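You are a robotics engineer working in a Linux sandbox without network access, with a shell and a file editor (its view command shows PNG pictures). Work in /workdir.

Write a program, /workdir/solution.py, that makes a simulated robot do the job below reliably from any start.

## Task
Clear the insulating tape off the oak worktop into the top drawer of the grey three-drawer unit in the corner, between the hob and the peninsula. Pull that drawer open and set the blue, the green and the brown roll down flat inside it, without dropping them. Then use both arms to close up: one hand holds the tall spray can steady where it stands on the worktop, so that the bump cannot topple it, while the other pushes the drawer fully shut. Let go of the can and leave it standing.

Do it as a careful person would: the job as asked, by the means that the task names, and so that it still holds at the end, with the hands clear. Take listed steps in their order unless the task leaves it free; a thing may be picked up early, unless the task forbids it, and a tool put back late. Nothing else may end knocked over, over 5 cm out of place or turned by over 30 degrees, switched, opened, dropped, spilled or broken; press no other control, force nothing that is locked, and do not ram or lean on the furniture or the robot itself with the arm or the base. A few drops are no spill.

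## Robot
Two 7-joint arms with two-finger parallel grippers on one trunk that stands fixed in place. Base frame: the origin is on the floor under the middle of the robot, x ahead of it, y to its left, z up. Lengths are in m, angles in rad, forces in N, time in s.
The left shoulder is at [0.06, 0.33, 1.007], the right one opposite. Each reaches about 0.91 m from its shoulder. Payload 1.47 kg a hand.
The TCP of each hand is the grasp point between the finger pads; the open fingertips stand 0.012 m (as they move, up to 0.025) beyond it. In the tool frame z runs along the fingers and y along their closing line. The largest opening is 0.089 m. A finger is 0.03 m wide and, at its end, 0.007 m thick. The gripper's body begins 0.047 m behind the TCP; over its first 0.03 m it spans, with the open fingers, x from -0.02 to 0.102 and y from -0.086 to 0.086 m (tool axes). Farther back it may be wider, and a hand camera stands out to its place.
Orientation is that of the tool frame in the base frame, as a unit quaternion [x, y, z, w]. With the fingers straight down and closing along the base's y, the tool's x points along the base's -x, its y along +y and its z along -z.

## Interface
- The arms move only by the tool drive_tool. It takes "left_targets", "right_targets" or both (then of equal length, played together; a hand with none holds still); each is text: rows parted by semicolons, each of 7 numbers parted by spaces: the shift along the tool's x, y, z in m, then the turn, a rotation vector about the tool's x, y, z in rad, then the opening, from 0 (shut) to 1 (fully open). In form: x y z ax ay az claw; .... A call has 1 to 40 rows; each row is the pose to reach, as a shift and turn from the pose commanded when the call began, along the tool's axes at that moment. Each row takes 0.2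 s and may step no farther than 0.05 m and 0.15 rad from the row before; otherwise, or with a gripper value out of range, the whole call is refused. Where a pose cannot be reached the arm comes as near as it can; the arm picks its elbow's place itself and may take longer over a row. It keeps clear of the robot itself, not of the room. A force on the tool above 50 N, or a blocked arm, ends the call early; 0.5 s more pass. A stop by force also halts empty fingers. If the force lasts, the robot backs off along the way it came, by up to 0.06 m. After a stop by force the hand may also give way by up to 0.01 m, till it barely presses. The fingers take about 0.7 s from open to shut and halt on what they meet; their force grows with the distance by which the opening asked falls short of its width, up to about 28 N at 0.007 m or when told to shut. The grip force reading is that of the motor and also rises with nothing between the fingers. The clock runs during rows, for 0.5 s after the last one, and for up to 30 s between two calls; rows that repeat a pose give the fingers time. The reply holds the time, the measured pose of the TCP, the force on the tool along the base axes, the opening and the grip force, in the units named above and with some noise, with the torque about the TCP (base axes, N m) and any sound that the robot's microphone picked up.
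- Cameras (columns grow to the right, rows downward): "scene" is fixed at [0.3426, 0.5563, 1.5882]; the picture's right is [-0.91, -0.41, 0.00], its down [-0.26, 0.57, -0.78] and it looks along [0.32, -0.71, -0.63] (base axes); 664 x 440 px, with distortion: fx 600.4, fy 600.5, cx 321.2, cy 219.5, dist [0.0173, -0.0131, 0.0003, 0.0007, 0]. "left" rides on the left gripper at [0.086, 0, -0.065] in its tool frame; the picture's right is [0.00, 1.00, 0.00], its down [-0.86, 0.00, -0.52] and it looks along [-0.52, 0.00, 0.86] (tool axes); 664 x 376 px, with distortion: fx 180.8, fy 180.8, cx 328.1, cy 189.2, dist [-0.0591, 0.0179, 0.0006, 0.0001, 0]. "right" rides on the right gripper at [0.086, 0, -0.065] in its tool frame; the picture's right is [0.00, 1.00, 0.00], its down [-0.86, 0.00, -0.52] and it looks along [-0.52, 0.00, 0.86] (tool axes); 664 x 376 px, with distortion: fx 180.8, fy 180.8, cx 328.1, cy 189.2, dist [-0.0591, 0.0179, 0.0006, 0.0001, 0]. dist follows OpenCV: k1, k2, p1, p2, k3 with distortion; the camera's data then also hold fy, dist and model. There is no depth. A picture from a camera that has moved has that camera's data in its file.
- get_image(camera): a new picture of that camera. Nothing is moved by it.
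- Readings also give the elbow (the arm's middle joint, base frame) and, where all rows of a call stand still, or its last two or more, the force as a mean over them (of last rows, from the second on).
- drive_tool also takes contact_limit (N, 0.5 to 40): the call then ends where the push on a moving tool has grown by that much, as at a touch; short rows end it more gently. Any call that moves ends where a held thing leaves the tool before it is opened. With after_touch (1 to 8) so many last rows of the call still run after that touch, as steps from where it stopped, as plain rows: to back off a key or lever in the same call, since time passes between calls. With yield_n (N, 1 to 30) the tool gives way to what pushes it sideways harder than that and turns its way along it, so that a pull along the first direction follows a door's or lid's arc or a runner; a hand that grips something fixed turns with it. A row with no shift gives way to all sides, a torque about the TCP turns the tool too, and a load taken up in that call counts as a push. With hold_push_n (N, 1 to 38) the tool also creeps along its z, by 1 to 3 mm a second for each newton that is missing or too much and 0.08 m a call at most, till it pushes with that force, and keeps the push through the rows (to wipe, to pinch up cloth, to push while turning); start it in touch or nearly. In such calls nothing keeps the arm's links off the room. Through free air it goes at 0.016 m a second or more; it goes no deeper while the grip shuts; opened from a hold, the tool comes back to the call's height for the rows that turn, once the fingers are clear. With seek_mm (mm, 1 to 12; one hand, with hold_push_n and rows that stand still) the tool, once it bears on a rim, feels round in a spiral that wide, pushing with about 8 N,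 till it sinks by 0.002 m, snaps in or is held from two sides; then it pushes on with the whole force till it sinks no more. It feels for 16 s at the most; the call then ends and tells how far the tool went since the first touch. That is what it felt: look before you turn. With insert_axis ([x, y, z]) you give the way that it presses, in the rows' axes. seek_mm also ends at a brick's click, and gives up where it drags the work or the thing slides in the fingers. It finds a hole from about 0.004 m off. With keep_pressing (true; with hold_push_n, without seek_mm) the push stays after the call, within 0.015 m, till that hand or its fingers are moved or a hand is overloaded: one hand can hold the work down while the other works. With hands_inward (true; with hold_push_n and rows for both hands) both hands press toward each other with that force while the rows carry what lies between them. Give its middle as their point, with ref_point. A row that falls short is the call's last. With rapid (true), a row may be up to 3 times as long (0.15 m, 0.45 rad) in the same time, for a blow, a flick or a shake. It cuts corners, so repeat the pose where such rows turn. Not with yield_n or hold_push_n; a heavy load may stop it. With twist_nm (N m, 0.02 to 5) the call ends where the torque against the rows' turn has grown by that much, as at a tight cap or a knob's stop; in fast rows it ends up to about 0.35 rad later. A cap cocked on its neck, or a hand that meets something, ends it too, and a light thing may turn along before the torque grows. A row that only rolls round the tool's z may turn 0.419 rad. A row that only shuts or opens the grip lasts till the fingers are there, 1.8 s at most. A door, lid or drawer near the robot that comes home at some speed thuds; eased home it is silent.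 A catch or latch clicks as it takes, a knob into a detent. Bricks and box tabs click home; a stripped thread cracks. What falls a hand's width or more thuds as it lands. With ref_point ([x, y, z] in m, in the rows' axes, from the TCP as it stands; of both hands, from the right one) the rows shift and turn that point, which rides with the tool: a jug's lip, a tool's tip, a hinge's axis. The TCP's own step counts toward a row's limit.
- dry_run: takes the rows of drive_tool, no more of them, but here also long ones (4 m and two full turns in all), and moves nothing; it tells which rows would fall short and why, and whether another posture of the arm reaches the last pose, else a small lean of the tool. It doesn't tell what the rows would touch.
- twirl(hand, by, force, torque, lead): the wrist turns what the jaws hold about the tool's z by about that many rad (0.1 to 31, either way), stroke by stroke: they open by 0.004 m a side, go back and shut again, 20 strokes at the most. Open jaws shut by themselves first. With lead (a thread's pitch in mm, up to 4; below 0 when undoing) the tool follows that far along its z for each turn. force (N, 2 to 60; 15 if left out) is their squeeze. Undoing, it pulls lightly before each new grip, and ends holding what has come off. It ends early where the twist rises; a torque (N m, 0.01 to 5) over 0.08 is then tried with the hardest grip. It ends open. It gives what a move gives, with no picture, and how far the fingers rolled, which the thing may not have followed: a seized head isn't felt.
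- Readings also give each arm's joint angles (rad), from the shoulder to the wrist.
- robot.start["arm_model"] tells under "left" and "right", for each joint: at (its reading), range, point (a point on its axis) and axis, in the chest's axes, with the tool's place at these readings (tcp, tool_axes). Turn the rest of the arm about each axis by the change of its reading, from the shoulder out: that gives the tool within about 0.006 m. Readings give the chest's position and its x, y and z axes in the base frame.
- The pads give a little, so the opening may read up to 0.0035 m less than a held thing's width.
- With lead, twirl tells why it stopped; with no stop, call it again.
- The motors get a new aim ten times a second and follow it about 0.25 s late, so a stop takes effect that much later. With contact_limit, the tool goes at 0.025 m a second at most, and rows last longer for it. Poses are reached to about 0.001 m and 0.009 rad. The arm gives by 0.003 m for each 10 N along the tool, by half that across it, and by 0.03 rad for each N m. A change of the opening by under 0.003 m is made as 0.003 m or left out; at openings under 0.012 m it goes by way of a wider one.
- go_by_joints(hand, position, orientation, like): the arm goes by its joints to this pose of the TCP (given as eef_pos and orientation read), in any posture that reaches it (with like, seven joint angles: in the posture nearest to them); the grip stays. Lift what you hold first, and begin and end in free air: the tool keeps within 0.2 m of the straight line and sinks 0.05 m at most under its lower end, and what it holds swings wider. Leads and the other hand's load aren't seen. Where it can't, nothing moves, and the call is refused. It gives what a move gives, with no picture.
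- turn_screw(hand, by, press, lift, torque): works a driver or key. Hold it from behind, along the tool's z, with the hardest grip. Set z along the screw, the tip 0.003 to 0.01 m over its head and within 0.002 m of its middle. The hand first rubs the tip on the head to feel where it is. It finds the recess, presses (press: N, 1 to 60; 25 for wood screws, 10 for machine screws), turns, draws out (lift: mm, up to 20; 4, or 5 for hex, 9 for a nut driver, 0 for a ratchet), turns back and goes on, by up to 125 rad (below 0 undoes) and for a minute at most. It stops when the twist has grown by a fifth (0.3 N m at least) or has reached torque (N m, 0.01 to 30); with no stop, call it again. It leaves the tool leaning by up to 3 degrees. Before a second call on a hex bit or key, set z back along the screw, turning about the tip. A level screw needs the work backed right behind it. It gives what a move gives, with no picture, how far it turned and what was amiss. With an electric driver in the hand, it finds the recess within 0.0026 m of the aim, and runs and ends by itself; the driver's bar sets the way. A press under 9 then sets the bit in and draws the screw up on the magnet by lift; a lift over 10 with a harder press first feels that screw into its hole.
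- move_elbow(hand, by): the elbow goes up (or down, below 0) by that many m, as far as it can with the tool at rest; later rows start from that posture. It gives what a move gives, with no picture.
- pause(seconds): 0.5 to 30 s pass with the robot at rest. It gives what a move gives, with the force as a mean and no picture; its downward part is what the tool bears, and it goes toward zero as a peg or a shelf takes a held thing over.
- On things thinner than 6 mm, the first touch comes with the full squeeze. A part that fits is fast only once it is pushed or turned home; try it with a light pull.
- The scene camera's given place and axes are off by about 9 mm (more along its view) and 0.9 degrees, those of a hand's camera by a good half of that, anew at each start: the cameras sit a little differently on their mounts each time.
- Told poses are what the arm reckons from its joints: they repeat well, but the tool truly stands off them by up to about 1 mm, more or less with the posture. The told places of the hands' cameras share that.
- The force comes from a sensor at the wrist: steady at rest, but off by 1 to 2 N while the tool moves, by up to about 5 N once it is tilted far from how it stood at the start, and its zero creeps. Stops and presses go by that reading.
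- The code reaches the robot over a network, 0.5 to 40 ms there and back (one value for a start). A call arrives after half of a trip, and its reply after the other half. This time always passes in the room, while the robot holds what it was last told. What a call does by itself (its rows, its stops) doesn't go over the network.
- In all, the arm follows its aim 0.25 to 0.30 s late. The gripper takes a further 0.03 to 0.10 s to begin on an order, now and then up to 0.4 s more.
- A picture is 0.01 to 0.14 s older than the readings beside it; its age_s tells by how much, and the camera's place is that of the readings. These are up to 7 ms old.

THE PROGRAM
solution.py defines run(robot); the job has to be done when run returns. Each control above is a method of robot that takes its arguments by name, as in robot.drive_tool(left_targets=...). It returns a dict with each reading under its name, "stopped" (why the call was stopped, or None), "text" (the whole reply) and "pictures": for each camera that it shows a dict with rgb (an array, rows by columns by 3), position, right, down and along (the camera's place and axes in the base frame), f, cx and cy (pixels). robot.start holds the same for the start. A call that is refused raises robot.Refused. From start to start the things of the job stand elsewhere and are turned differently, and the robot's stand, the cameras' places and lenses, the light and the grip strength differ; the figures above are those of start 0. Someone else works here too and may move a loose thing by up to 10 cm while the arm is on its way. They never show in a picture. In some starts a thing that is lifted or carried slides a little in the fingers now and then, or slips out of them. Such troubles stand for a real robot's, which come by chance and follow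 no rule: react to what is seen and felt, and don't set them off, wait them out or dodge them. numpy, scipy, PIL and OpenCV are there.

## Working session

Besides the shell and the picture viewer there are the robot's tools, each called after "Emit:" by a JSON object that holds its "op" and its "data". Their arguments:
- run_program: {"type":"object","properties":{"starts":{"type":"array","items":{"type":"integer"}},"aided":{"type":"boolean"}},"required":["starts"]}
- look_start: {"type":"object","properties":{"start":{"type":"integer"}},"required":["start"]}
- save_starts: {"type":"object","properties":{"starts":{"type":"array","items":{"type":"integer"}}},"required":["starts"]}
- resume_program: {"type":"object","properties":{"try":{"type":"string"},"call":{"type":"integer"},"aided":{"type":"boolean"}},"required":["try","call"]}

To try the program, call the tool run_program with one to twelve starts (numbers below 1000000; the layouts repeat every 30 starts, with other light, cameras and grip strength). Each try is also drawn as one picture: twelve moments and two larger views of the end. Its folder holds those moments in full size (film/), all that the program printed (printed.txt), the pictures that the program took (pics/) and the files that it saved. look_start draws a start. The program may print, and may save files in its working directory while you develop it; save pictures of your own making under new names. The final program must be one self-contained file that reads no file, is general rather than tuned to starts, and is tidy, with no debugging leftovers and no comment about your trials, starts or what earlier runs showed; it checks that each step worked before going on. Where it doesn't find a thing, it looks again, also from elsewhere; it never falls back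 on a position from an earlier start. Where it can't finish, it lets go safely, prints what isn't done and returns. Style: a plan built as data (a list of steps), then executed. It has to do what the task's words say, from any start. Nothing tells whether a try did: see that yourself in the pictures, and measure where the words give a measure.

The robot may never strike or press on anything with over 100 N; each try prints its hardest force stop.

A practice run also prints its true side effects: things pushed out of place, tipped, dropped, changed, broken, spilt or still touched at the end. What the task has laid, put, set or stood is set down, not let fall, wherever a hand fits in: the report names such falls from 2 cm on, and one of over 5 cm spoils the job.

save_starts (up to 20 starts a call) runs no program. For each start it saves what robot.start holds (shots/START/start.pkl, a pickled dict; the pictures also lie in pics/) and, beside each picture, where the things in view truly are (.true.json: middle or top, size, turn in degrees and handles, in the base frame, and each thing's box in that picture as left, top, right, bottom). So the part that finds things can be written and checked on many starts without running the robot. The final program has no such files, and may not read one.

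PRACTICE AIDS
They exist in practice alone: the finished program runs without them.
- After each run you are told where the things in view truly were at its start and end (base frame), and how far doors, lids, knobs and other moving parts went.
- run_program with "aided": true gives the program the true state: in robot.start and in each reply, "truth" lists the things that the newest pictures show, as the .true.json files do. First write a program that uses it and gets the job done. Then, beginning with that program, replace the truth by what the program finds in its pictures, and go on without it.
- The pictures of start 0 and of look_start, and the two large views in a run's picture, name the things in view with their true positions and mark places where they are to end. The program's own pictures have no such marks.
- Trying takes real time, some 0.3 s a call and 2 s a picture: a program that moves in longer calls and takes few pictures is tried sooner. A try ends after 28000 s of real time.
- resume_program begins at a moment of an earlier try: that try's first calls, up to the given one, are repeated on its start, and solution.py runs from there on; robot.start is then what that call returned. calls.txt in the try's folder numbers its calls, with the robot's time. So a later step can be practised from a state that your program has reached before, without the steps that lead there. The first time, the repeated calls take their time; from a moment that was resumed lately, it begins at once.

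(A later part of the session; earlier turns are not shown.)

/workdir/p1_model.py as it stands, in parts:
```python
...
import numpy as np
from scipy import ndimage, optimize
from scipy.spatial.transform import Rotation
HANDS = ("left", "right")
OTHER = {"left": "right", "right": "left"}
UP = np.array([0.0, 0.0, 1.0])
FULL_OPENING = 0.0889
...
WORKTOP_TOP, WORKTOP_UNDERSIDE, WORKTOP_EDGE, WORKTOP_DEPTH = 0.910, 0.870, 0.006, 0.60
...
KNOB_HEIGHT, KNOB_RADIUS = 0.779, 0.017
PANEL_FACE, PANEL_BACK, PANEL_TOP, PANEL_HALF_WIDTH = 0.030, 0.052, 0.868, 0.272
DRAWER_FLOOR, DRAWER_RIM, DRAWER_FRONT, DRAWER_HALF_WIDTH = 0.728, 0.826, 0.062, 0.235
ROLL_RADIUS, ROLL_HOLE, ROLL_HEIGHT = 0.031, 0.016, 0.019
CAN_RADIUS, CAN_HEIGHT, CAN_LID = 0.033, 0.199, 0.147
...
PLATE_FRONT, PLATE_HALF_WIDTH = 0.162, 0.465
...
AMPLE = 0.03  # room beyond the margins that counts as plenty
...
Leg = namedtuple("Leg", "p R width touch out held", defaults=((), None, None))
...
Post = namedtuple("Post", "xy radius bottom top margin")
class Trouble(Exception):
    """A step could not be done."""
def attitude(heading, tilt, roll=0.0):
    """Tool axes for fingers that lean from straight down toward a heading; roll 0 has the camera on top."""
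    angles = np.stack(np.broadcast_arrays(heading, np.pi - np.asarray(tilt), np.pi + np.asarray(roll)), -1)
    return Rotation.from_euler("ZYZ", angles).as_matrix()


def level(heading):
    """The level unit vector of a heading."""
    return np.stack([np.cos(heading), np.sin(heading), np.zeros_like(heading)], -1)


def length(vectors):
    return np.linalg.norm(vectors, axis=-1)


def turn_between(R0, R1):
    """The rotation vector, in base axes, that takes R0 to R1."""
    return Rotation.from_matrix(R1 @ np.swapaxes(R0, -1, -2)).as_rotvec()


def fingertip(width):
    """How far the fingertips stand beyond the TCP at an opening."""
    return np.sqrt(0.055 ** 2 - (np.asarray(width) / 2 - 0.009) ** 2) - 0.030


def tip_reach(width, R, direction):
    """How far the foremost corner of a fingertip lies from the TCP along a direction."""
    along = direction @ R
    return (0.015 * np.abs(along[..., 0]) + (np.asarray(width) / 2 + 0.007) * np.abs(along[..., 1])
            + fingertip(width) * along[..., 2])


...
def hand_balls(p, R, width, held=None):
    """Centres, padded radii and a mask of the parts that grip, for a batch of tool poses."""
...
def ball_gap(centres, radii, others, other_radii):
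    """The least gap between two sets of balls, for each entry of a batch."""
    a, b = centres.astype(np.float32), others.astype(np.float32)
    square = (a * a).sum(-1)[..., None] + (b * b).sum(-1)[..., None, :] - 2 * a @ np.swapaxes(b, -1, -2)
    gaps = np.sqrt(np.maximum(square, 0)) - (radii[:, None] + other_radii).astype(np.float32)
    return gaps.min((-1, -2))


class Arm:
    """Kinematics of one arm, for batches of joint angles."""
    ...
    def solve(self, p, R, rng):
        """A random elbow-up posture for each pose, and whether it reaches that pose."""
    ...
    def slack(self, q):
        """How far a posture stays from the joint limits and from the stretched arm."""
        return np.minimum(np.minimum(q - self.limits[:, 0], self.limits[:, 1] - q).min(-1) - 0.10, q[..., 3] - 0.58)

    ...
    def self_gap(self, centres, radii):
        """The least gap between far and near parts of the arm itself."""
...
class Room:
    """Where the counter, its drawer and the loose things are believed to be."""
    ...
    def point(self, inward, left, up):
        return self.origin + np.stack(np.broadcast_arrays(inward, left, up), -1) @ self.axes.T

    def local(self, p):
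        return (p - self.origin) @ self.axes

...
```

View /workdir/v/a.png

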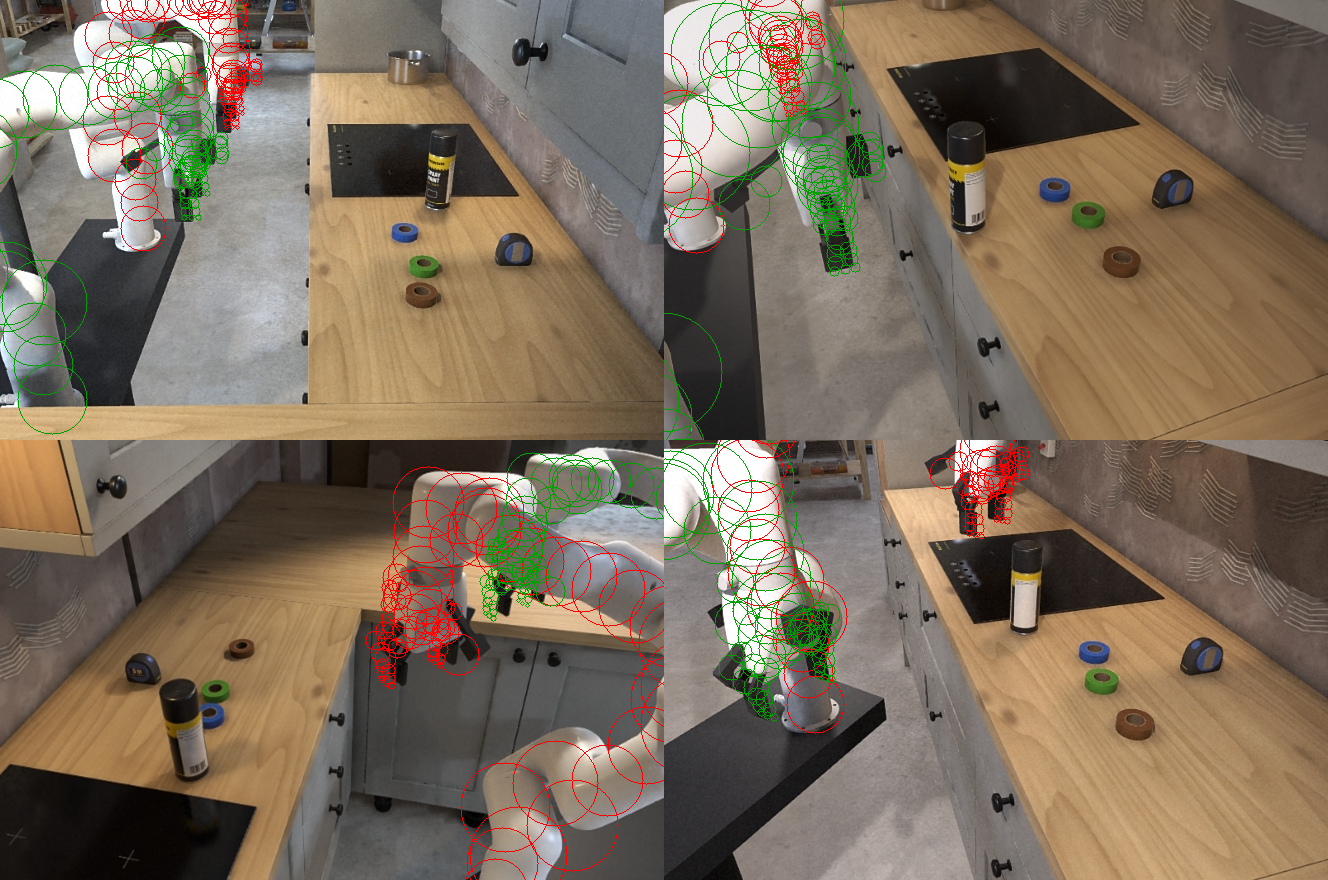

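```bash
cd /workdir; sed -i 's/^from scipy import ndimage, optimize/from scipy import optimize\nfrom scipy.sparse.csgraph import dijkstra/' p1_model.py
cat > p2_motion.py <<'E'
# A rehearsed motion: the posture it begins in, its legs, the posture it ends in, and its cost.
Option = namedtuple("Option", "hand q legs q_end cost")
JOINT_SWEEP = np.array([0.8, 0.8, 0.5, 0.6, 0.3, 0.3, 0.12])  # about how far the arm moves per radian


def select(leg, index):
    """The leg of some candidates out of a batch."""
    def part(value, dims):
        return value[index] if np.ndim(value) > dims else value
    return leg._replace(p=part(leg.p, 1), R=part(leg.R, 2), width=part(leg.width, 0), out=part(leg.out, 0))


def tightness(gap):
    """The cost of passing close to something."""
    return 2.0 * (1 - gap / AMPLE) ** 3


class Body:
    """The robot with its latest readings: rehearses motions on the model and makes them."""

    def __init__(self, robot):
        self.robot, self.state, self.room = robot, dict(robot.start), None
        self.arms = {hand: Arm(robot.start, hand) for hand in HANDS}
        self.aims = {hand: self.pose(hand) for hand in HANDS}
        self.openings = {hand: self.width(hand) for hand in HANDS}
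        self.held = dict.fromkeys(HANDS)
        self.rng = np.random.default_rng(0)

    def q(self, hand):
        return np.array(self.state[hand + "_joint angles"])

    def pose(self, hand):
        return np.array(self.state[hand + "_eef_pos"]), Rotation.from_quat(self.state[hand + "_orientation"]).as_matrix()

    def width(self, hand):
        return float(np.clip(self.state[hand + "_opening"], 0, FULL_OPENING))

    def force(self, hand):
        return np.array(self.state[hand + "_contact_force"])

    def balls(self, hand):
        centres, radii, _ = self.arms[hand].balls(self.q(hand)[None], self.width(hand), self.held[hand])
        return centres[0], radii

    # Rehearsing

    def gap(self, hand, q, width, touch=(), out=None, held=None):
        """The least gap to the room, the arm itself and the other arm, for a batch of postures."""
        centres, radii, grips = self.arms[hand].balls(q, width, held)
        least = self.arms[hand].self_gap(centres, radii)
        centres, radii, grips = centres[:, 5:], radii[5:], grips[5:]
        others, other_radii = self.balls(OTHER[hand])
        beyond = np.maximum(0, np.maximum(centres.min((0, 1)) - others, others - centres.max((0, 1))))
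        near = length(beyond) < other_radii + radii.max() + AMPLE
        if near.any():
            least = np.minimum(least, ball_gap(centres, radii, others[near], other_radii[near]) - 0.01)
        return np.minimum(least, self.room.gap(centres, radii, grips, touch, out))

    def rehearse(self, hand, q, legs):
        """Follow the legs from each posture: the least gap on each leg (below 0 if it fails) and the end postures."""
        arm, q = self.arms[hand], q.copy()
        gaps, out = np.full((len(q), len(legs)), -1.0), np.full(len(q), self.room.out)
        alive = np.arange(len(q))
        for number, leg in enumerate(legs):
            leg, now, track = select(leg, alive), q[alive], []
            p0, R0 = arm.pose(now)
            shift, turn = leg.p - p0, turn_between(R0, leg.R)
            count = int(max(length(shift).max() / 0.012, length(turn).max() / 0.06)) + 1
            shares, smooth = np.arange(1, count + 1) / count, np.ones(len(now), bool)
            for share in shares:
                p, R, before = p0 + share * shift, Rotation.from_rotvec(share * turn).as_matrix() @ R0, now
                for _ in range(2):
                    now, miss = arm.step(now, p, R, 1e-5)
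                smooth &= (miss < 0.004) & (np.abs(now - before).max(1) < 0.25)
                smooth &= arm.slack(now) > np.minimum(0, arm.slack(q[alive]) - 0.02)
                track.append(now)
            out_end = out[alive] if leg.out is None else leg.out
            outs = out[alive] + shares[:, None] * (out_end - out[alive])
            q[alive], out[alive] = now, out_end
            widths = np.broadcast_to(leg.width, outs.shape)
            if smooth.any():
                along = self.gap(hand, np.array(track)[:, smooth].reshape(-1, 7), widths[:, smooth].ravel(),
                                 leg.touch, outs[:, smooth].ravel(), leg.held)
                gaps[alive[smooth], number] = along.reshape(count, -1).min(0)
            alive = alive[gaps[alive, number] >= 0]
            if not len(alive):
                break
        return gaps, q

    def sift(self, hand, legs, cost):
        """The candidates whose corner poses are in reach and leave the hand clear, the best first."""
        index, cost, out = np.arange(len(cost)), np.array(cost, float), None
        for leg in legs:
            out = out if leg.out is None else leg.out
            leg = select(leg._replace(out=out), index)
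            p, R = np.broadcast_to(leg.p, (len(index), 3)), np.broadcast_to(leg.R, (len(index), 3, 3))
            wrist = np.einsum("na,nab->nb", self.arms[hand].shoulder - p, R) + (0, 0, 0.247)
            gap = self.room.gap(*hand_balls(p, R, leg.width, leg.held), leg.touch, leg.out)
            cost[index] += tightness(gap) / len(legs)
            index = index[(gap >= 0) & (np.hypot(np.hypot(wrist[:, 0], wrist[:, 1]) - 0.076, wrist[:, 2]) < 0.6465)]
            if not len(index):
                break
        return index[np.argsort(cost[index])]

    def options(self, hand, legs, cost, start=None, batch=300, batches=6):
        """Rehearse a batch of candidate motions and return those that work, the cheapest first.

        They begin in the posture start or, without one, in any posture at the first leg's pose.
        """
        arm, found = self.arms[hand], []
        order = self.sift(hand, legs, cost)
        if start is None and len(order):
            order = np.resize(order, max(len(order), 2 * batch))
        for first in range(0, min(len(order), batch * batches), batch):
            stride = max(1, len(order) // (batch * batches)) if first else 1
            index = order[first::stride][:batch]
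            if start is None:
                entry = select(legs[0], index)
                q, reached = arm.solve(np.broadcast_to(entry.p, (len(index), 3)), entry.R, self.rng)
                q, index = q[reached], index[reached]
            else:
                q = np.tile(start, (len(index), 1))
            if not len(index):
                continue
            gaps, q_end = self.rehearse(hand, q, [select(leg, index) for leg in legs])
            total = cost[index] + (tightness(gaps.min(1)) + tightness(gaps).mean(1)) / 2
            total += 0.25 * length((q - self.q(hand)) * JOINT_SWEEP) + 0.1 * length((q_end - q) * JOINT_SWEEP)
            total += 0.5 * (1 - np.minimum(0.3, np.minimum(arm.slack(q), arm.slack(q_end))) / 0.3) ** 2
            found += [Option(hand, q[k], [select(leg, index[k]) for leg in legs], q_end[k], total[k])
                      for k in np.flatnonzero(gaps.min(1) >= 0)]
            if len(found) >= 20:
                break
        return sorted(found, key=lambda option: option.cost)

    def route(self, hand, goal, width):
        """Postures between which the joints can run straight from here to the goal, or None."""
        arm, start, held = self.arms[hand], self.q(hand), self.held[hand]
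        ends = np.array([start, goal])
        end_gaps = self.gap(hand, ends, width, held=held)

        def clear(a, b, wanted):
            q = np.linspace(a, b, int(np.abs(b - a) @ JOINT_SWEEP / 0.025) + 2)
            away = np.abs(q[:, None] - ends) @ JOINT_SWEEP
            needed = np.minimum(wanted, (end_gaps - 0.002 + 0.05 * away).min(1))
            return (self.gap(hand, q, width, held=held) >= needed).all()

        for wanted, spread in ((0.025, 0.3), (0.02, 0.6), (0.008, 0.5), (0.008, 1.0)):
            shares = np.clip(self.rng.uniform(-0.3, 1.3, (400, 1)), 0, 1)
            q = start + shares * (goal - start) + self.rng.normal(0, spread, (400, 7)) * self.rng.uniform(0.2, 1, (400, 1))
            q = np.r_[ends, q[(arm.slack(q) > 0) & (self.gap(hand, q, width, held=held) > wanted)]]
            weights = length((q[:, None] - q) * np.maximum(JOINT_SWEEP, 0.3)) ** 1.1 + 0.15
            checked = set()
            for _ in range(250):
                before, path = dijkstra(weights, indices=0, return_predecessors=True)[1], [1]
                while before[path[-1]] >= 0:
                    path.append(before[path[-1]])
                if path[-1] != 0:
                    break
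                for a, b in zip(path, path[1:]):
                    if (a, b) not in checked and not clear(q[a], q[b], wanted):
                        weights[a, b] = weights[b, a] = np.inf
                        break
                    checked.add((a, b))
                else:
                    return list(q[path[::-1]])
        return None

    # Moving

    def note(self, reply, hand, aim=None):
        """Keep the readings, and the pose that the hand is now told to hold."""
        self.state.update(reply)
        p, R = self.pose(hand)
        if aim is not None and not reply["stopped"] and length(aim[0] - p) < 0.004:
            p, R = (p + aim[0]) / 2, Rotation.from_rotvec(turn_between(R, aim[1]) / 2).as_matrix() @ R
        self.aims[hand] = (p, R)
        DBG(self, reply, hand, aim)
        return not reply["stopped"]

    def drive(self, hand, steps, aim, **feel):
        opening = np.clip(self.openings[hand] / FULL_OPENING, 0, 1)
        rows = ";".join(" ".join(f"{value:.5f}" for value in (*step, opening)) for step in steps)
        reply = self.robot.drive_tool(**{hand + "_targets": rows}, **feel)
        return self.note(reply, hand, None if "yield_n" in feel else aim)

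    def line(self, hand, p, R=None, speed=0.12, **feel):
        """Move straight to a pose, easing in and out. False if the move was stopped."""
        p0, R0 = self.aims[hand]
        R = R0 if R is None else R
        step = np.r_[p - p0, turn_between(R0, R)].reshape(2, 3) @ R0
        count = int(min(39, max(length(step[0]) / speed, length(step[1]) / 0.45) / 0.2)) + 1
        shares = np.arange(1, count + 1) / count
        if "contact_limit" not in feel:
            shares -= 0.07 * np.sin(2 * np.pi * shares)
        return self.drive(hand, shares[:, None] * step.ravel(), (p, R), **feel)

    def grip(self, hand, width, rows=1, **feel):
        """Drive the fingers to an opening; returns the opening reached."""
        self.openings[hand] = width
        self.drive(hand, np.zeros((rows, 6)), self.aims[hand], **feel)
        return self.width(hand)

    def hop(self, hand, goal, depth=0):
        """Run the joints straight to a posture, in parts short enough to keep the tool near a line."""
        arm = self.arms[hand]
        q = np.linspace(self.q(hand), goal, 11)
        p, R = arm.pose(q)
        bow, sag = length(p - np.linspace(p[0], p[-1], 11)).max(), min(p[0, 2], p[-1, 2]) - p[:, 2].min()
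        if depth < 4 and (bow > 0.08 or sag > 0.025 or np.abs(q[-1] - q[0]).max() > 1.6):
            return self.hop(hand, q[5], depth + 1) and self.hop(hand, goal, depth + 1)
        try:
            reply = self.robot.go_by_joints(hand=hand, position=p[-1].tolist(), like=goal.tolist(),
                                            orientation=Rotation.from_matrix(R[-1]).as_quat().tolist())
        except self.robot.Refused as refusal:
            print("DBG refused", refusal)
            return False
        return self.note(reply, hand, (p[-1], R[-1])) and np.abs(self.q(hand) - goal).max() < 0.4

    def travel(self, hand, goal, width, watch=None):
        """Go round whatever is in the way to a posture. watch is called on the way and may call the trip off."""
        path = self.route(hand, goal, max(width, self.width(hand)))
        if path is None:
            return False
        if self.held[hand] is None and abs(width - self.width(hand)) > 0.003:
            self.grip(hand, width)
        for q in path[1:]:
            if np.abs(q - self.q(hand)).max() > 0.02 and not self.hop(hand, q):
                return False
            if watch and q is not path[-1] and not watch():
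                return False
        return True


E
cat > p4_job.py <<'E'
ROLLS = ("blue", "green", "brown")
ROLL_GRIPPED = (2 * ROLL_RADIUS - 0.008, 2 * ROLL_RADIUS + 0.004)
DRAWER_TRAVEL = 0.285


def grasp_pose(xy, floor, heading, tilt, roll):
    """The TCP pose that has the lowest corners of the pads beside a lying roll, just off the floor."""
    tip, R = fingertip(2 * ROLL_RADIUS - 0.002), attitude(heading, tilt, roll)
    ahead = tip * np.sin(tilt) - 0.015 * np.cos(tilt) + 0.015 * (1 - tilt / (np.pi / 4))
    above = 0.0035 + tip * np.cos(tilt) + 0.015 * np.sin(tilt)
    return np.r_[xy, floor] - ahead[:, None] * level(heading) + above[:, None] * UP, R


class Job:
    """The steps of the job. Each raises Trouble unless it has seen or felt that it worked."""

    def __init__(self, robot):
        self.body = Body(robot)
        self.eyes = Eyes(robot, self.body)
        self.rng = self.body.rng
        self.room = None
        self.holder = None

    def uniform(self, low, high, count):
        return self.rng.uniform(low, high, count)

    def enter(self, options, tries=4):
        """Go to where the best option that can be got to begins, and return that option."""
        for option in sorted(options, key=lambda option: option.cost)[:tries]:
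            if self.body.travel(option.hand, option.q, option.legs[0].width):
                return option
        return None

    def park(self, hand):
        """Draw a hand back, high beside its shoulder."""
        body, arm, count = self.body, self.body.arms[hand], 300
        heading = arm.side * self.uniform(0.0, 0.9, count)
        p = arm.shoulder + self.uniform(0.2, 0.3, (count, 1)) * level(heading) + self.uniform(0.2, 0.3, (count, 1)) * UP
        if length(body.pose(hand)[0] - p).min() < 0.03:
            return
        R = attitude(heading + self.uniform(-0.8, 0.8, count), self.uniform(0.3, 1.0, count))
        if not self.enter(body.options(hand, [Leg(p, R, FULL_OPENING)], 0.5 * np.abs(heading - arm.side * 0.6))):
            raise Trouble(f"the {hand} hand could not draw back")

    def survey(self):
        self.room = self.body.room = self.eyes.find_counter()
        self.eyes.look()

    # Opening the drawer

    def travel_wanted(self):
        """How far the drawer may come out and still keep clear of the robot's stand."""
        outs = np.arange(0.1, DRAWER_TRAVEL + 0.001, 0.005)
        front = self.room.point(PANEL_FACE - outs[:, None], np.linspace(-1, 1, 21) * PANEL_HALF_WIDTH, 0)
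        fouls = ((front[..., 0] < PLATE_FRONT + 0.018) & (np.abs(front[..., 1]) < PLATE_HALF_WIDTH + 0.018)).any(1)
        return outs[~fouls].max(initial=0.1)

    def knob_options(self, hand, start=None, count=1500):
        room, wanted = self.room, self.travel_wanted()
        R = attitude(room.heading, self.uniform(0.8, 1.35, count), np.pi * (self.rng.random(count) < 0.7))
        if start is not None:
            R = np.broadcast_to(self.body.aims[hand][1], R.shape)
        out = np.minimum(wanted, np.maximum(room.out, self.uniform(0.125, wanted + 0.1, count)))
        grip = room.point(PANEL_FACE - 0.004 - tip_reach(0.034, R, room.inward), 0, KNOB_HEIGHT)
        here, pulled, touch = grip - room.out * room.inward, grip - out[:, None] * room.inward, ("knob", "panel")
        legs = [Leg(here - 0.07 * room.inward, R, FULL_OPENING), Leg(here, R, 0.065, touch),
                Leg(pulled, R, 0.034, touch, out), Leg(pulled - 0.035 * R[..., 2] + 0.02 * UP, R, 0.065, touch)]
        return self.body.options(hand, legs, 4 * (wanted - out) + 0.3 * (out < wanted), start)

    def pull_knob(self):
        body, room = self.body, self.room
        self.park("left")
        for _ in range(4):
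            option = self.enter(self.knob_options("right") or self.knob_options("left"))
            if not option:
                continue
            hand = option.hand
            self.eyes.refine_knob(hand)
            approach, grip, pull, leave = (self.knob_options(hand, body.q(hand)) or [option])[0].legs
            body.line(hand, grip.p - 0.025 * room.inward, grip.R)
            body.grip(hand, grip.width)
            if room.out == 0:
                if body.line(hand, grip.p + 0.025 * room.inward, contact_limit=4):
                    body.line(hand, approach.p)
                    continue
                p, R = body.pose(hand)
                deeper = room.local(p)[0] + tip_reach(grip.width, R, room.inward) - PANEL_FACE
                print("DBG panel deeper", deeper)
                room.origin = room.origin + deeper * room.inward
                grip = grip._replace(p=grip.p + deeper * room.inward)
            body.line(hand, grip.p, speed=0.04)
            if abs(body.grip(hand, 0, rows=5, yield_n=3) - 2 * KNOB_RADIUS) < 0.006:
                begin = body.pose(hand)[0]
                body.line(hand, begin - (pull.out - room.out) * room.inward, speed=0.06, yield_n=8)
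                if abs(body.width(hand) - 2 * KNOB_RADIUS) < 0.006:
                    room.out += (begin - body.pose(hand)[0]) @ room.inward
            body.grip(hand, leave.width)
            body.line(hand, body.pose(hand)[0] + leave.p - pull.p)
            if room.out > 0.115:
                return
        raise Trouble("the drawer did not come open")

    def hook_options(self, hand, count=2000):
        room, wanted = self.room, self.travel_wanted()
        R = attitude(room.heading + np.pi / 2 * self.rng.integers(0, 4, count), 0.0)
        left, behind = self.uniform(-0.17, 0.17, count), PANEL_BACK + tip_reach(0.0, R, -room.inward)
        height, play = DRAWER_RIM + 0.012 + fingertip(0.0), 0.012

        def at(out, slack, rise):
            return room.point(behind - out + slack, left, height + rise)
        legs = [Leg(at(room.out, play, 0.09), R, 0.0), Leg(at(room.out, play, 0), R, 0.0),
                Leg(at(wanted, 0, 0), R, 0.0, ("panel",), wanted), Leg(at(wanted, play, 0), R, 0.0, ("panel",)),
                Leg(at(wanted, play, 0.09), R, 0.0)]
        return self.body.options(hand, legs, 2 * np.abs(left))

    def draw_wide(self):
        body, room = self.body, self.room
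        if room.out > self.travel_wanted() - 0.02:
            return
        option = self.enter(self.hook_options("right"))
        if not option:
            self.park("right")
            option = self.enter(self.hook_options("left"))
        if not option:
            raise Trouble("no hand can draw the drawer wide")
        hand, (above, behind, pull, free, rise) = option.hand, option.legs
        body.line(hand, above.p, above.R)
        if body.line(hand, behind.p, contact_limit=6):
            body.line(hand, pull.p, speed=0.06)
            room.out = pull.out - (body.pose(hand)[0] - pull.p) @ room.inward
            body.line(hand, body.pose(hand)[0] + free.p - pull.p)
        body.line(hand, np.r_[body.pose(hand)[0][:2], rise.p[2]])

    def view_options(self, hand, target, distances, steepest, count=3000):
        """Poses from which the hand's camera sees a point from above, clear of the fingers."""
        R = attitude(self.uniform(-np.pi, np.pi, count), self.uniform(0, 1.1, count), np.pi * self.rng.integers(0, 2, count))
        pitch = self.uniform(0.2, 0.5, count)
        sight = np.einsum("nab,nb->na", R, np.c_[-np.sin(pitch), np.zeros(count), np.cos(pitch)])
        p = target - self.uniform(*distances, (count, 1)) * sight - R @ (0.086, 0, -0.065)
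        slant = np.arccos(-sight[:, 2])
        keep = slant < steepest
        return self.body.options(hand, [Leg(p[keep], R[keep], FULL_OPENING)], slant[keep])

    def inspect_drawer(self):
        room = self.room
        middle = room.point((DRAWER_FRONT - room.out) / 2, -0.02, DRAWER_FLOOR)
        option = self.enter(self.view_options("right", middle, (0.36, 0.42), 0.3))
        if not option:
            raise Trouble("no view into the drawer")
        self.eyes.map_drawer(option.hand)

    # Stowing a roll

    def grasp_options(self, name, hand, start=None, count=6000):
        post = self.room.posts[name]
        heading, tilt = self.uniform(-np.pi, np.pi, count), self.uniform(0, 1.05, count)
        roll = np.pi * ((tilt < 0.4) & (self.rng.random(count) < 0.3))
        width = self.rng.choice([FULL_OPENING, 0.081, 0.075], count)
        cost = 1.5 * (tilt / 1.05) ** 3 + 25 * (FULL_OPENING - width)
        p, R = grasp_pose(post.xy, post.bottom, heading, tilt, roll)
        above = p - self.uniform(0.02, 0.07, (count, 1)) * R[..., 2] + self.uniform(0.035, 0.06, (count, 1)) * UP
        legs = [Leg(above, R, width), Leg(p, R, width, (name, "worktop"))]
        return self.body.options(hand, legs, cost, start)

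    def carry_options(self, name, hand, q, held, count=8000):
        """Ways to carry a level roll from a posture to a free spot of the drawer's floor, and to come away."""
        room, (middle, _) = self.room, held
        (p,), (R,) = self.body.arms[hand].pose(q[None])
        here = room.local(p + R @ middle)
        turn = self.uniform(-2.8, 2.8, count)
        R_end = Rotation.from_rotvec(turn[:, None] * UP).as_matrix() @ R
        share = self.uniform(0, 1, count)
        R_via = Rotation.from_rotvec((share * turn)[:, None] * UP).as_matrix() @ R
        deep, left = self.uniform(0.10, room.out + 0.04, count), self.uniform(-0.2, 0.2, count)
        spot = np.c_[deep - room.out, left, np.full(count, DRAWER_FLOOR + ROLL_HEIGHT / 2)]
        low = spot + 0.03 * UP
        over = np.c_[low[:, :2] + self.rng.normal(0, 0.03, (count, 2)), np.full(count, WORKTOP_TOP + 0.045)]
        lifted = np.r_[here[:2], max(here[2], WORKTOP_TOP + 0.045)]
        via = lifted + self.uniform(0, 1, (count, 1)) * (over - lifted) + self.rng.normal(0, 0.06, (count, 3)) * (1, 1, 0)
        via[:, 2] += 0.2 * self.uniform(0, 1, count) ** 4
        # All the way there is worktop or drawer under the roll.
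        way = np.concatenate([np.linspace(lifted + 0 * via, via, 8), np.linspace(via, over, 8)])
        under = (way[..., 0] > 0.03) | ((np.abs(way[..., 1]) < 0.2) & (way[..., 0] > DRAWER_FRONT + 0.03 - room.out))
        cost = (length(via - lifted) + length(over - via) + 2 * (via[:, 2] - lifted[2]) + 2 * length((over - low)[:, :2])
                + 0.1 * np.abs(turn) + 5 * (left + DRAWER_HALF_WIDTH) + 2 * deep + 1.5 * ~under.all(0))

        def at(place, axes):
            return room.point(*place.T) - axes @ middle
        carried, loose = 2 * ROLL_RADIUS, 0.076
        legs = [Leg(at(lifted, R), R, carried, (name, "worktop"), held=held),
                Leg(at(via, R_via), R_via, carried, (name,), held=held),
                Leg(at(over, R_end), R_end, carried, (name,), held=held),
                Leg(at(low, R_end), R_end, loose, held=held),
                Leg(at(spot, R_end), R_end, loose, ("floor",), held=held)]
        return self.body.options(hand, legs, cost, q, batch=150)

    def held_pose(self, name, p, R):
        """Where a lying roll is in the frame of a tool at this pose."""
        post = self.room.posts[name]
        return (np.r_[post.xy, post.bottom + ROLL_HEIGHT / 2] - p) @ R, R.T

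    def stow_options(self, name, hand):
        """Grasps after which the roll can also be set down in the drawer."""
        found = []
        grasps = self.grasp_options(name, hand)
        for grasp in grasps[:2] + grasps[2::max(1, len(grasps) // 6)]:
            if found and grasp.cost > min(cost for cost, _ in found) + 0.5 and len(found) > 1:
                break
            carries = self.carry_options(name, hand, grasp.q_end, self.held_pose(name, *grasp.legs[1][:2]))
            if carries:
                found.append((grasp.cost, grasp._replace(cost=grasp.cost + carries[0].cost)))
        return [grasp for _, grasp in found]

    def stow(self, name):
        body, room = self.body, self.room
        for _ in range(5):
            self.eyes.look()
            hands = sorted(HANDS, key=lambda hand: length(body.arms[hand].shoulder[:2] - room.posts[name].xy))
            for hand in hands:
                self.park(OTHER[hand])
                option = self.enter(self.stow_options(name, hand))
                if option:
                    break
            else:
                continue
            before = room.posts[name].xy
            self.eyes.look(hand)
            shift = np.r_[room.posts[name].xy - before, 0]
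            above, grasp = (leg._replace(p=leg.p + shift) for leg in option.legs)
            if length(shift) > 0.02 or body.rehearse(hand, body.q(hand)[None], [above, grasp])[0].min() < -0.002:
                print("DBG moved", name, shift)
                continue
            body.line(hand, above.p, above.R)
            down = body.line(hand, grasp.p, contact_limit=5)
            self.eyes.look(hand)
            if not down or length(room.posts[name].xy - before - shift[:2]) > 0.01 or not ROLL_GRIPPED[0] < body.grip(hand, 0) < ROLL_GRIPPED[1]:
                print("DBG missed", name, down, body.width(hand))
                body.grip(hand, grasp.width)
                body.line(hand, above.p)
                continue
            held = self.held_pose(name, *body.pose(hand))
            carries = self.carry_options(name, hand, body.q(hand), held)
            if not carries:
                print("DBG no carry")
                body.grip(hand, grasp.width)
                body.line(hand, above.p)
                continue
            lift, via, over, low, spot = carries[0].legs
            body.held[hand] = held
            lying = room.posts.pop(name)
            for leg in (lift, via, over, low):
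                body.line(hand, leg.p, leg.R, speed=0.08, **({"contact_limit": 10} if leg is low else {}))
                self.eyes.look(hand, "held")
                if body.width(hand) < ROLL_GRIPPED[0]:
                    raise Trouble("slipped")
            touched = not body.line(hand, spot.p - 0.012 * UP, contact_limit=4)
            print("DBG touched", touched, body.pose(hand)[0] - spot.p)
            body.grip(hand, spot.width)
            body.held[hand] = None
            p, R = body.pose(hand)
            room.stored[name] = lying._replace(xy=(p + R @ held[0] + room.out * room.inward)[:2],
                                               bottom=DRAWER_FLOOR, top=DRAWER_FLOOR + ROLL_HEIGHT)
            body.line(hand, low.p, speed=0.05)
            body.line(hand, over.p, speed=0.08)
            self.eyes.look(hand)
            return
        raise Trouble(f"the {name} roll could not be picked up")

    # Closing up

    def can_options(self, hand, start=None, count=5000):
        xy = self.room.posts["can"].xy
        heading, tilt = self.uniform(-np.pi, np.pi, count), self.uniform(0.9, 1.6, count)
        R = attitude(heading, tilt, np.pi * self.rng.integers(0, 2, count))
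        height = self.uniform(0.075, CAN_LID - 0.022, count)
        p = np.r_[xy, WORKTOP_TOP] + height[:, None] * UP - self.uniform(0, 0.008, (count, 1)) * level(heading)
        before = p - self.uniform(0.085, 0.11, (count, 1)) * level(heading) + self.uniform(0, 0.04, (count, 1)) * UP
        legs = [Leg(before, R, FULL_OPENING), Leg(p, R, FULL_OPENING, ("can",))]
        return self.body.options(hand, legs, 0.5 * np.abs(tilt - 1.4), start)

    def hold_can(self):
        body, room, hand = self.body, self.room, "left"
        self.park(OTHER[hand])
        for _ in range(5):
            self.eyes.look()
            option = self.enter(self.can_options(hand))
            if not option:
                continue
            before = room.posts["can"].xy
            self.eyes.look(hand)
            shift = np.r_[room.posts["can"].xy - before, 0]
            if length(shift) > 0.02:
                print("DBG moved can", shift)
                continue
            front, grasp = (leg._replace(p=leg.p + shift) for leg in option.legs)
            body.line(hand, front.p, front.R)
            body.line(hand, (front.p + grasp.p) / 2, speed=0.05)
            self.eyes.look(hand)
            body.line(hand, grasp.p, speed=0.04)
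            self.eyes.look(hand)
            if abs(body.grip(hand, 0) - 2 * CAN_RADIUS) < 0.006:
                self.holder = (hand, front.p - grasp.p)
                return
            body.grip(hand, FULL_OPENING)
            body.line(hand, front.p, speed=0.05)
        raise Trouble("the can could not be taken hold of")

    def push_options(self, hand, count=6000):
        room = self.room
        heading, roll = room.heading + self.rng.normal(0, 0.25, count), np.pi / 2 * self.rng.integers(0, 4, count)
        tilt_end = self.uniform(0.8, 1.4, count)
        tilt = np.where(self.rng.random(count) < 0.4, tilt_end, self.uniform(0.2, tilt_end, count))
        left, height = self.uniform(-0.2, 0.2, count), self.uniform(0.76, 0.845, count)

        def at(out, tilt, slack=0.0):
            R = attitude(heading, tilt, roll)
            tip = room.point(PANEL_FACE - out - slack, left, height)
            return tip - tip_reach(0.0, R, room.inward)[:, None] * room.inward - fingertip(0.0) * R[..., 2:, 2] * UP, R
        touch, ease = ("panel",), min(0.03, room.out)
        legs = [Leg(*at(room.out, tilt, 0.025), 0.0), Leg(*at(room.out, tilt), 0.0, touch),
                Leg(*at(ease, tilt_end), 0.0, touch, ease), Leg(*at(0.0, tilt_end), 0.0, touch, 0.0),
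                Leg(*at(0.0, tilt_end, 0.06), 0.0, touch)]
        return self.body.options(hand, legs, 2 * np.abs(left) + 0.5 * (tilt_end - tilt) + np.abs(heading - room.heading))

    def push_shut(self):
        body, room, hand = self.body, self.room, OTHER[self.holder[0]]
        option = self.enter(self.push_options(hand))
        if not option:
            raise Trouble("no way to push the drawer")
        front, touch, near, home, away = option.legs
        body.line(hand, touch.p, touch.R, speed=0.04)
        body.line(hand, near.p, near.R, speed=0.06)
        for force in (10, 25, 38):
            stopped = not body.line(hand, home.p + 0.012 * room.inward, contact_limit=force)
            room.out = max(0.0, (home.p - body.pose(hand)[0]) @ room.inward)
            print("DBG pushed", force, stopped, (home.p - body.pose(hand)[0]) @ room.inward)
            if stopped and room.out < 0.003:
                break
        body.line(hand, away.p)
        if room.out >= 0.003:
            raise Trouble("the drawer is not fully shut")

    def release_can(self):
        body, (hand, back) = self.body, self.holder
        body.grip(hand, FULL_OPENING)
        self.holder = None
        body.line(hand, body.aims[hand][0] + back, speed=0.05)

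    def withdraw(self):
        for hand in HANDS:
            self.park(hand)
        self.eyes.look()


PLAN = [
    ("look over the worktop", Job.survey, ()),
    ("pull the drawer open by its knob", Job.pull_knob, ()),
    ("draw the drawer wide", Job.draw_wide, ()),
    ("look for room in the drawer", Job.inspect_drawer, ()),
    *((f"set the {name} roll in the drawer", Job.stow, (name,)) for name in ROLLS),
    ("hold the spray can", Job.hold_can, ()),
    ("push the drawer shut", Job.push_shut, ()),
    ("let go of the can", Job.release_can, ()),
    ("draw both hands back", Job.withdraw, ()),
]


def run(robot):
    job = Job(robot)
    for number, (what, step, arguments) in enumerate(PLAN):
        try:
            LOGF("== " + what)
            step(job, *arguments)
        except (Trouble, robot.Refused) as trouble:
            print(f"Stopped: {trouble}. Not done: " + "; ".join(entry[0] for entry in PLAN[number:]) + ".")
            return
    print("Done.")
E
cat > p3_truth.py <<'E'
class Eyes:
    def __init__(self, robot, body):
        self.robot, self.body = robot, body
        self.truth = robot.start["truth"]
    def find_counter(self):
        d = [t for t in self.truth if t["name"] == "upper corner drawer" and "axis" in t][0]
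        return Room(d["handles"][0], np.arctan2(-d["axis"][1], -d["axis"][0]))
    def look(self, hand=None, tag=""):
        room = self.body.room
        for camera in ([hand] if hand else ["scene", "left", "right"]):
            self.truth = self.robot.get_image(camera=camera)["truth"]
            DBGPIC(self.body, camera, tag, self.truth)
            for t in self.truth:
                name = t["name"].split()[0]
                if "insulating" in t["name"] and name not in room.stored and t["centre"][2] > 0.9 and not any(h is not None for h in self.body.held.values()):
                    room.posts[name] = Post(np.array(t["centre"][:2]), ROLL_RADIUS, WORKTOP_TOP, WORKTOP_TOP + ROLL_HEIGHT, 0.0)
                if t["name"] == "spray can":
                    room.posts["can"] = Post(np.array(t["centre"][:2]), CAN_RADIUS, WORKTOP_TOP, WORKTOP_TOP + CAN_HEIGHT, 0.008)
    def refine_knob(self, hand):
        self.look(hand, "knob")
    def map_drawer(self, hand):
        self.look(hand, "drawer")
        room = self.body.room
        for k, t in enumerate(self.truth):
            if t["name"].startswith("roll of"):
                room.stored[k] = Post((t["centre"] + room.out * room.inward)[:2], t["size"][0] / 2, DRAWER_FLOOR, DRAWER_FLOOR + 0.027, 0.003)


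E
cat > dbg.py <<'E'
import pickle as _pk, time as _tm
_T0=_tm.time(); _PICS=[]
def LOGF(s):
    with open('trace.txt','a') as f: f.write(f'[{_tm.time()-_T0:5.0f}] {s}\n')
def DBG(body, r, h, aim):
    p=np.array(r[h+'_eef_pos']);loc=body.room.local(p) if body.room else p
    LOGF(f"{h[0]} t{r['time']} loc{np.round(loc,3).tolist()} e{'' if aim is None else np.round(1000*(p-aim[0]),1).tolist()} F{r[h+'_contact_force']} w{r[h+'_opening']} q{np.round(r[h+'_joint angles'],2).tolist()} {(r['stopped'] or '')[:150]} {[l for l in r['text'].splitlines() if 'sound' in l or 'heard' in l] or ''}")
def DBGPIC(body, camera, tag, truth):
    _PICS.append(dict(camera=camera,tag=tag,truth=truth,state={k:v for k,v in body.state.items() if k not in('pictures','truth','text')},out=body.room.out if body.room else 0))
    _pk.dump(_PICS,open('pics.pkl','wb'))


E
cat p1_model.py dbg.py p2_motion.py p3_truth.py p4_job.py > solution.py; python3 -c "import solution"
```

```text
(no output)
```

Emit:
{"op": "run_program", "data": {"starts": [0], "aided": true}}

```text
start 0: the program ran to its end; ended at 252 s after 145 calls; force stops 0; side effects: none; picture: runs/007_start0/film.png
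truly, at the start (base frame, m): upper corner drawer middle [0.761, -0.16, 0.756], slid to 0.0 (shut 0.0, open 0.42); blue insulating tape middle [0.799, 0.03, 0.919], turned -33.0 degrees; green insulating tape middle [0.804, -0.092, 0.919], turned -170.0 degrees; brown insulating tape middle [0.787, -0.201, 0.919], turned -166.0 degrees; spray can middle [0.734, 0.192, 0.999], turned -166.0 degrees; lid middle [0.734, 0.192, 1.083], turned -166.0 degrees
truly, at the end (base frame, m): upper corner drawer middle [0.761, -0.16, 0.756], slid to 0.0 (shut 0.0, open 0.42); spray can middle [0.734, 0.192, 0.999], turned -166.0 degrees
truly, parts that move: upper corner drawer slides from 0 (shut) to 420 (open) mm: 0 at the start, 0 to 279.7 on the way, 0 at the end; medium corner drawer slides from 0 (shut) to 420 (open) mm: 0 at the start, 0 to 0 on the way, 0 at the end; narrow peninsula cupboard door turns from 0 (shut) to 88 (open) degrees: 0 at the start, 0 to 0 on the way, 0 at the end; hob zone four key slides from 0 (shut) to 2 (open) mm: -0 at the start, -0 to -0 on the way, -0 at the end; hob zone three key slides from 0 (shut) to 2 (open) mm: -0 at the start, -0 to -0 on the way, -0 at the end; hob zone two key slides from 0 (shut) to 2 (open) mm: -0 at the start, -0 to -0 on the way, -0 at the end
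DBG panel deeper -0.0010384399286545443
DBG touched True [-3.50291920e-05  1.78057134e-05 -2.02196646e-04]
DBG touched True [ 1.96497071e-04 -2.52639025e-05 -3.02286303e-04]
DBG touched True [ 0.00046287  0.00042354 -0.00020001]
DBG pushed 10 True -0.0007442979764024082
Done.
```

```bash
cd /workdir; ls; wc -l p1_model.py p2_motion.py p3_truth.py p4_job.py dbg.py util.py; ls runs
```

```text
base.py
dbg.py
kin0.py
m1.py
m2.py
m3.py
m4.py
m5.py
mont.py
p1_model.py
p2_motion.py
p3_truth.py
p4_job.py
pics
pm.py
runs
shots
solution.py
start0
summ.py
t1.py
util.py
v
  292 p1_model.py
  233 p2_motion.py
   28 p3_truth.py
  377 p4_job.py
   12 dbg.py
   35 util.py
  977 total
003_start0
004_start1
004_start14
004_start22
005_start28
006_start28
007_start0
```

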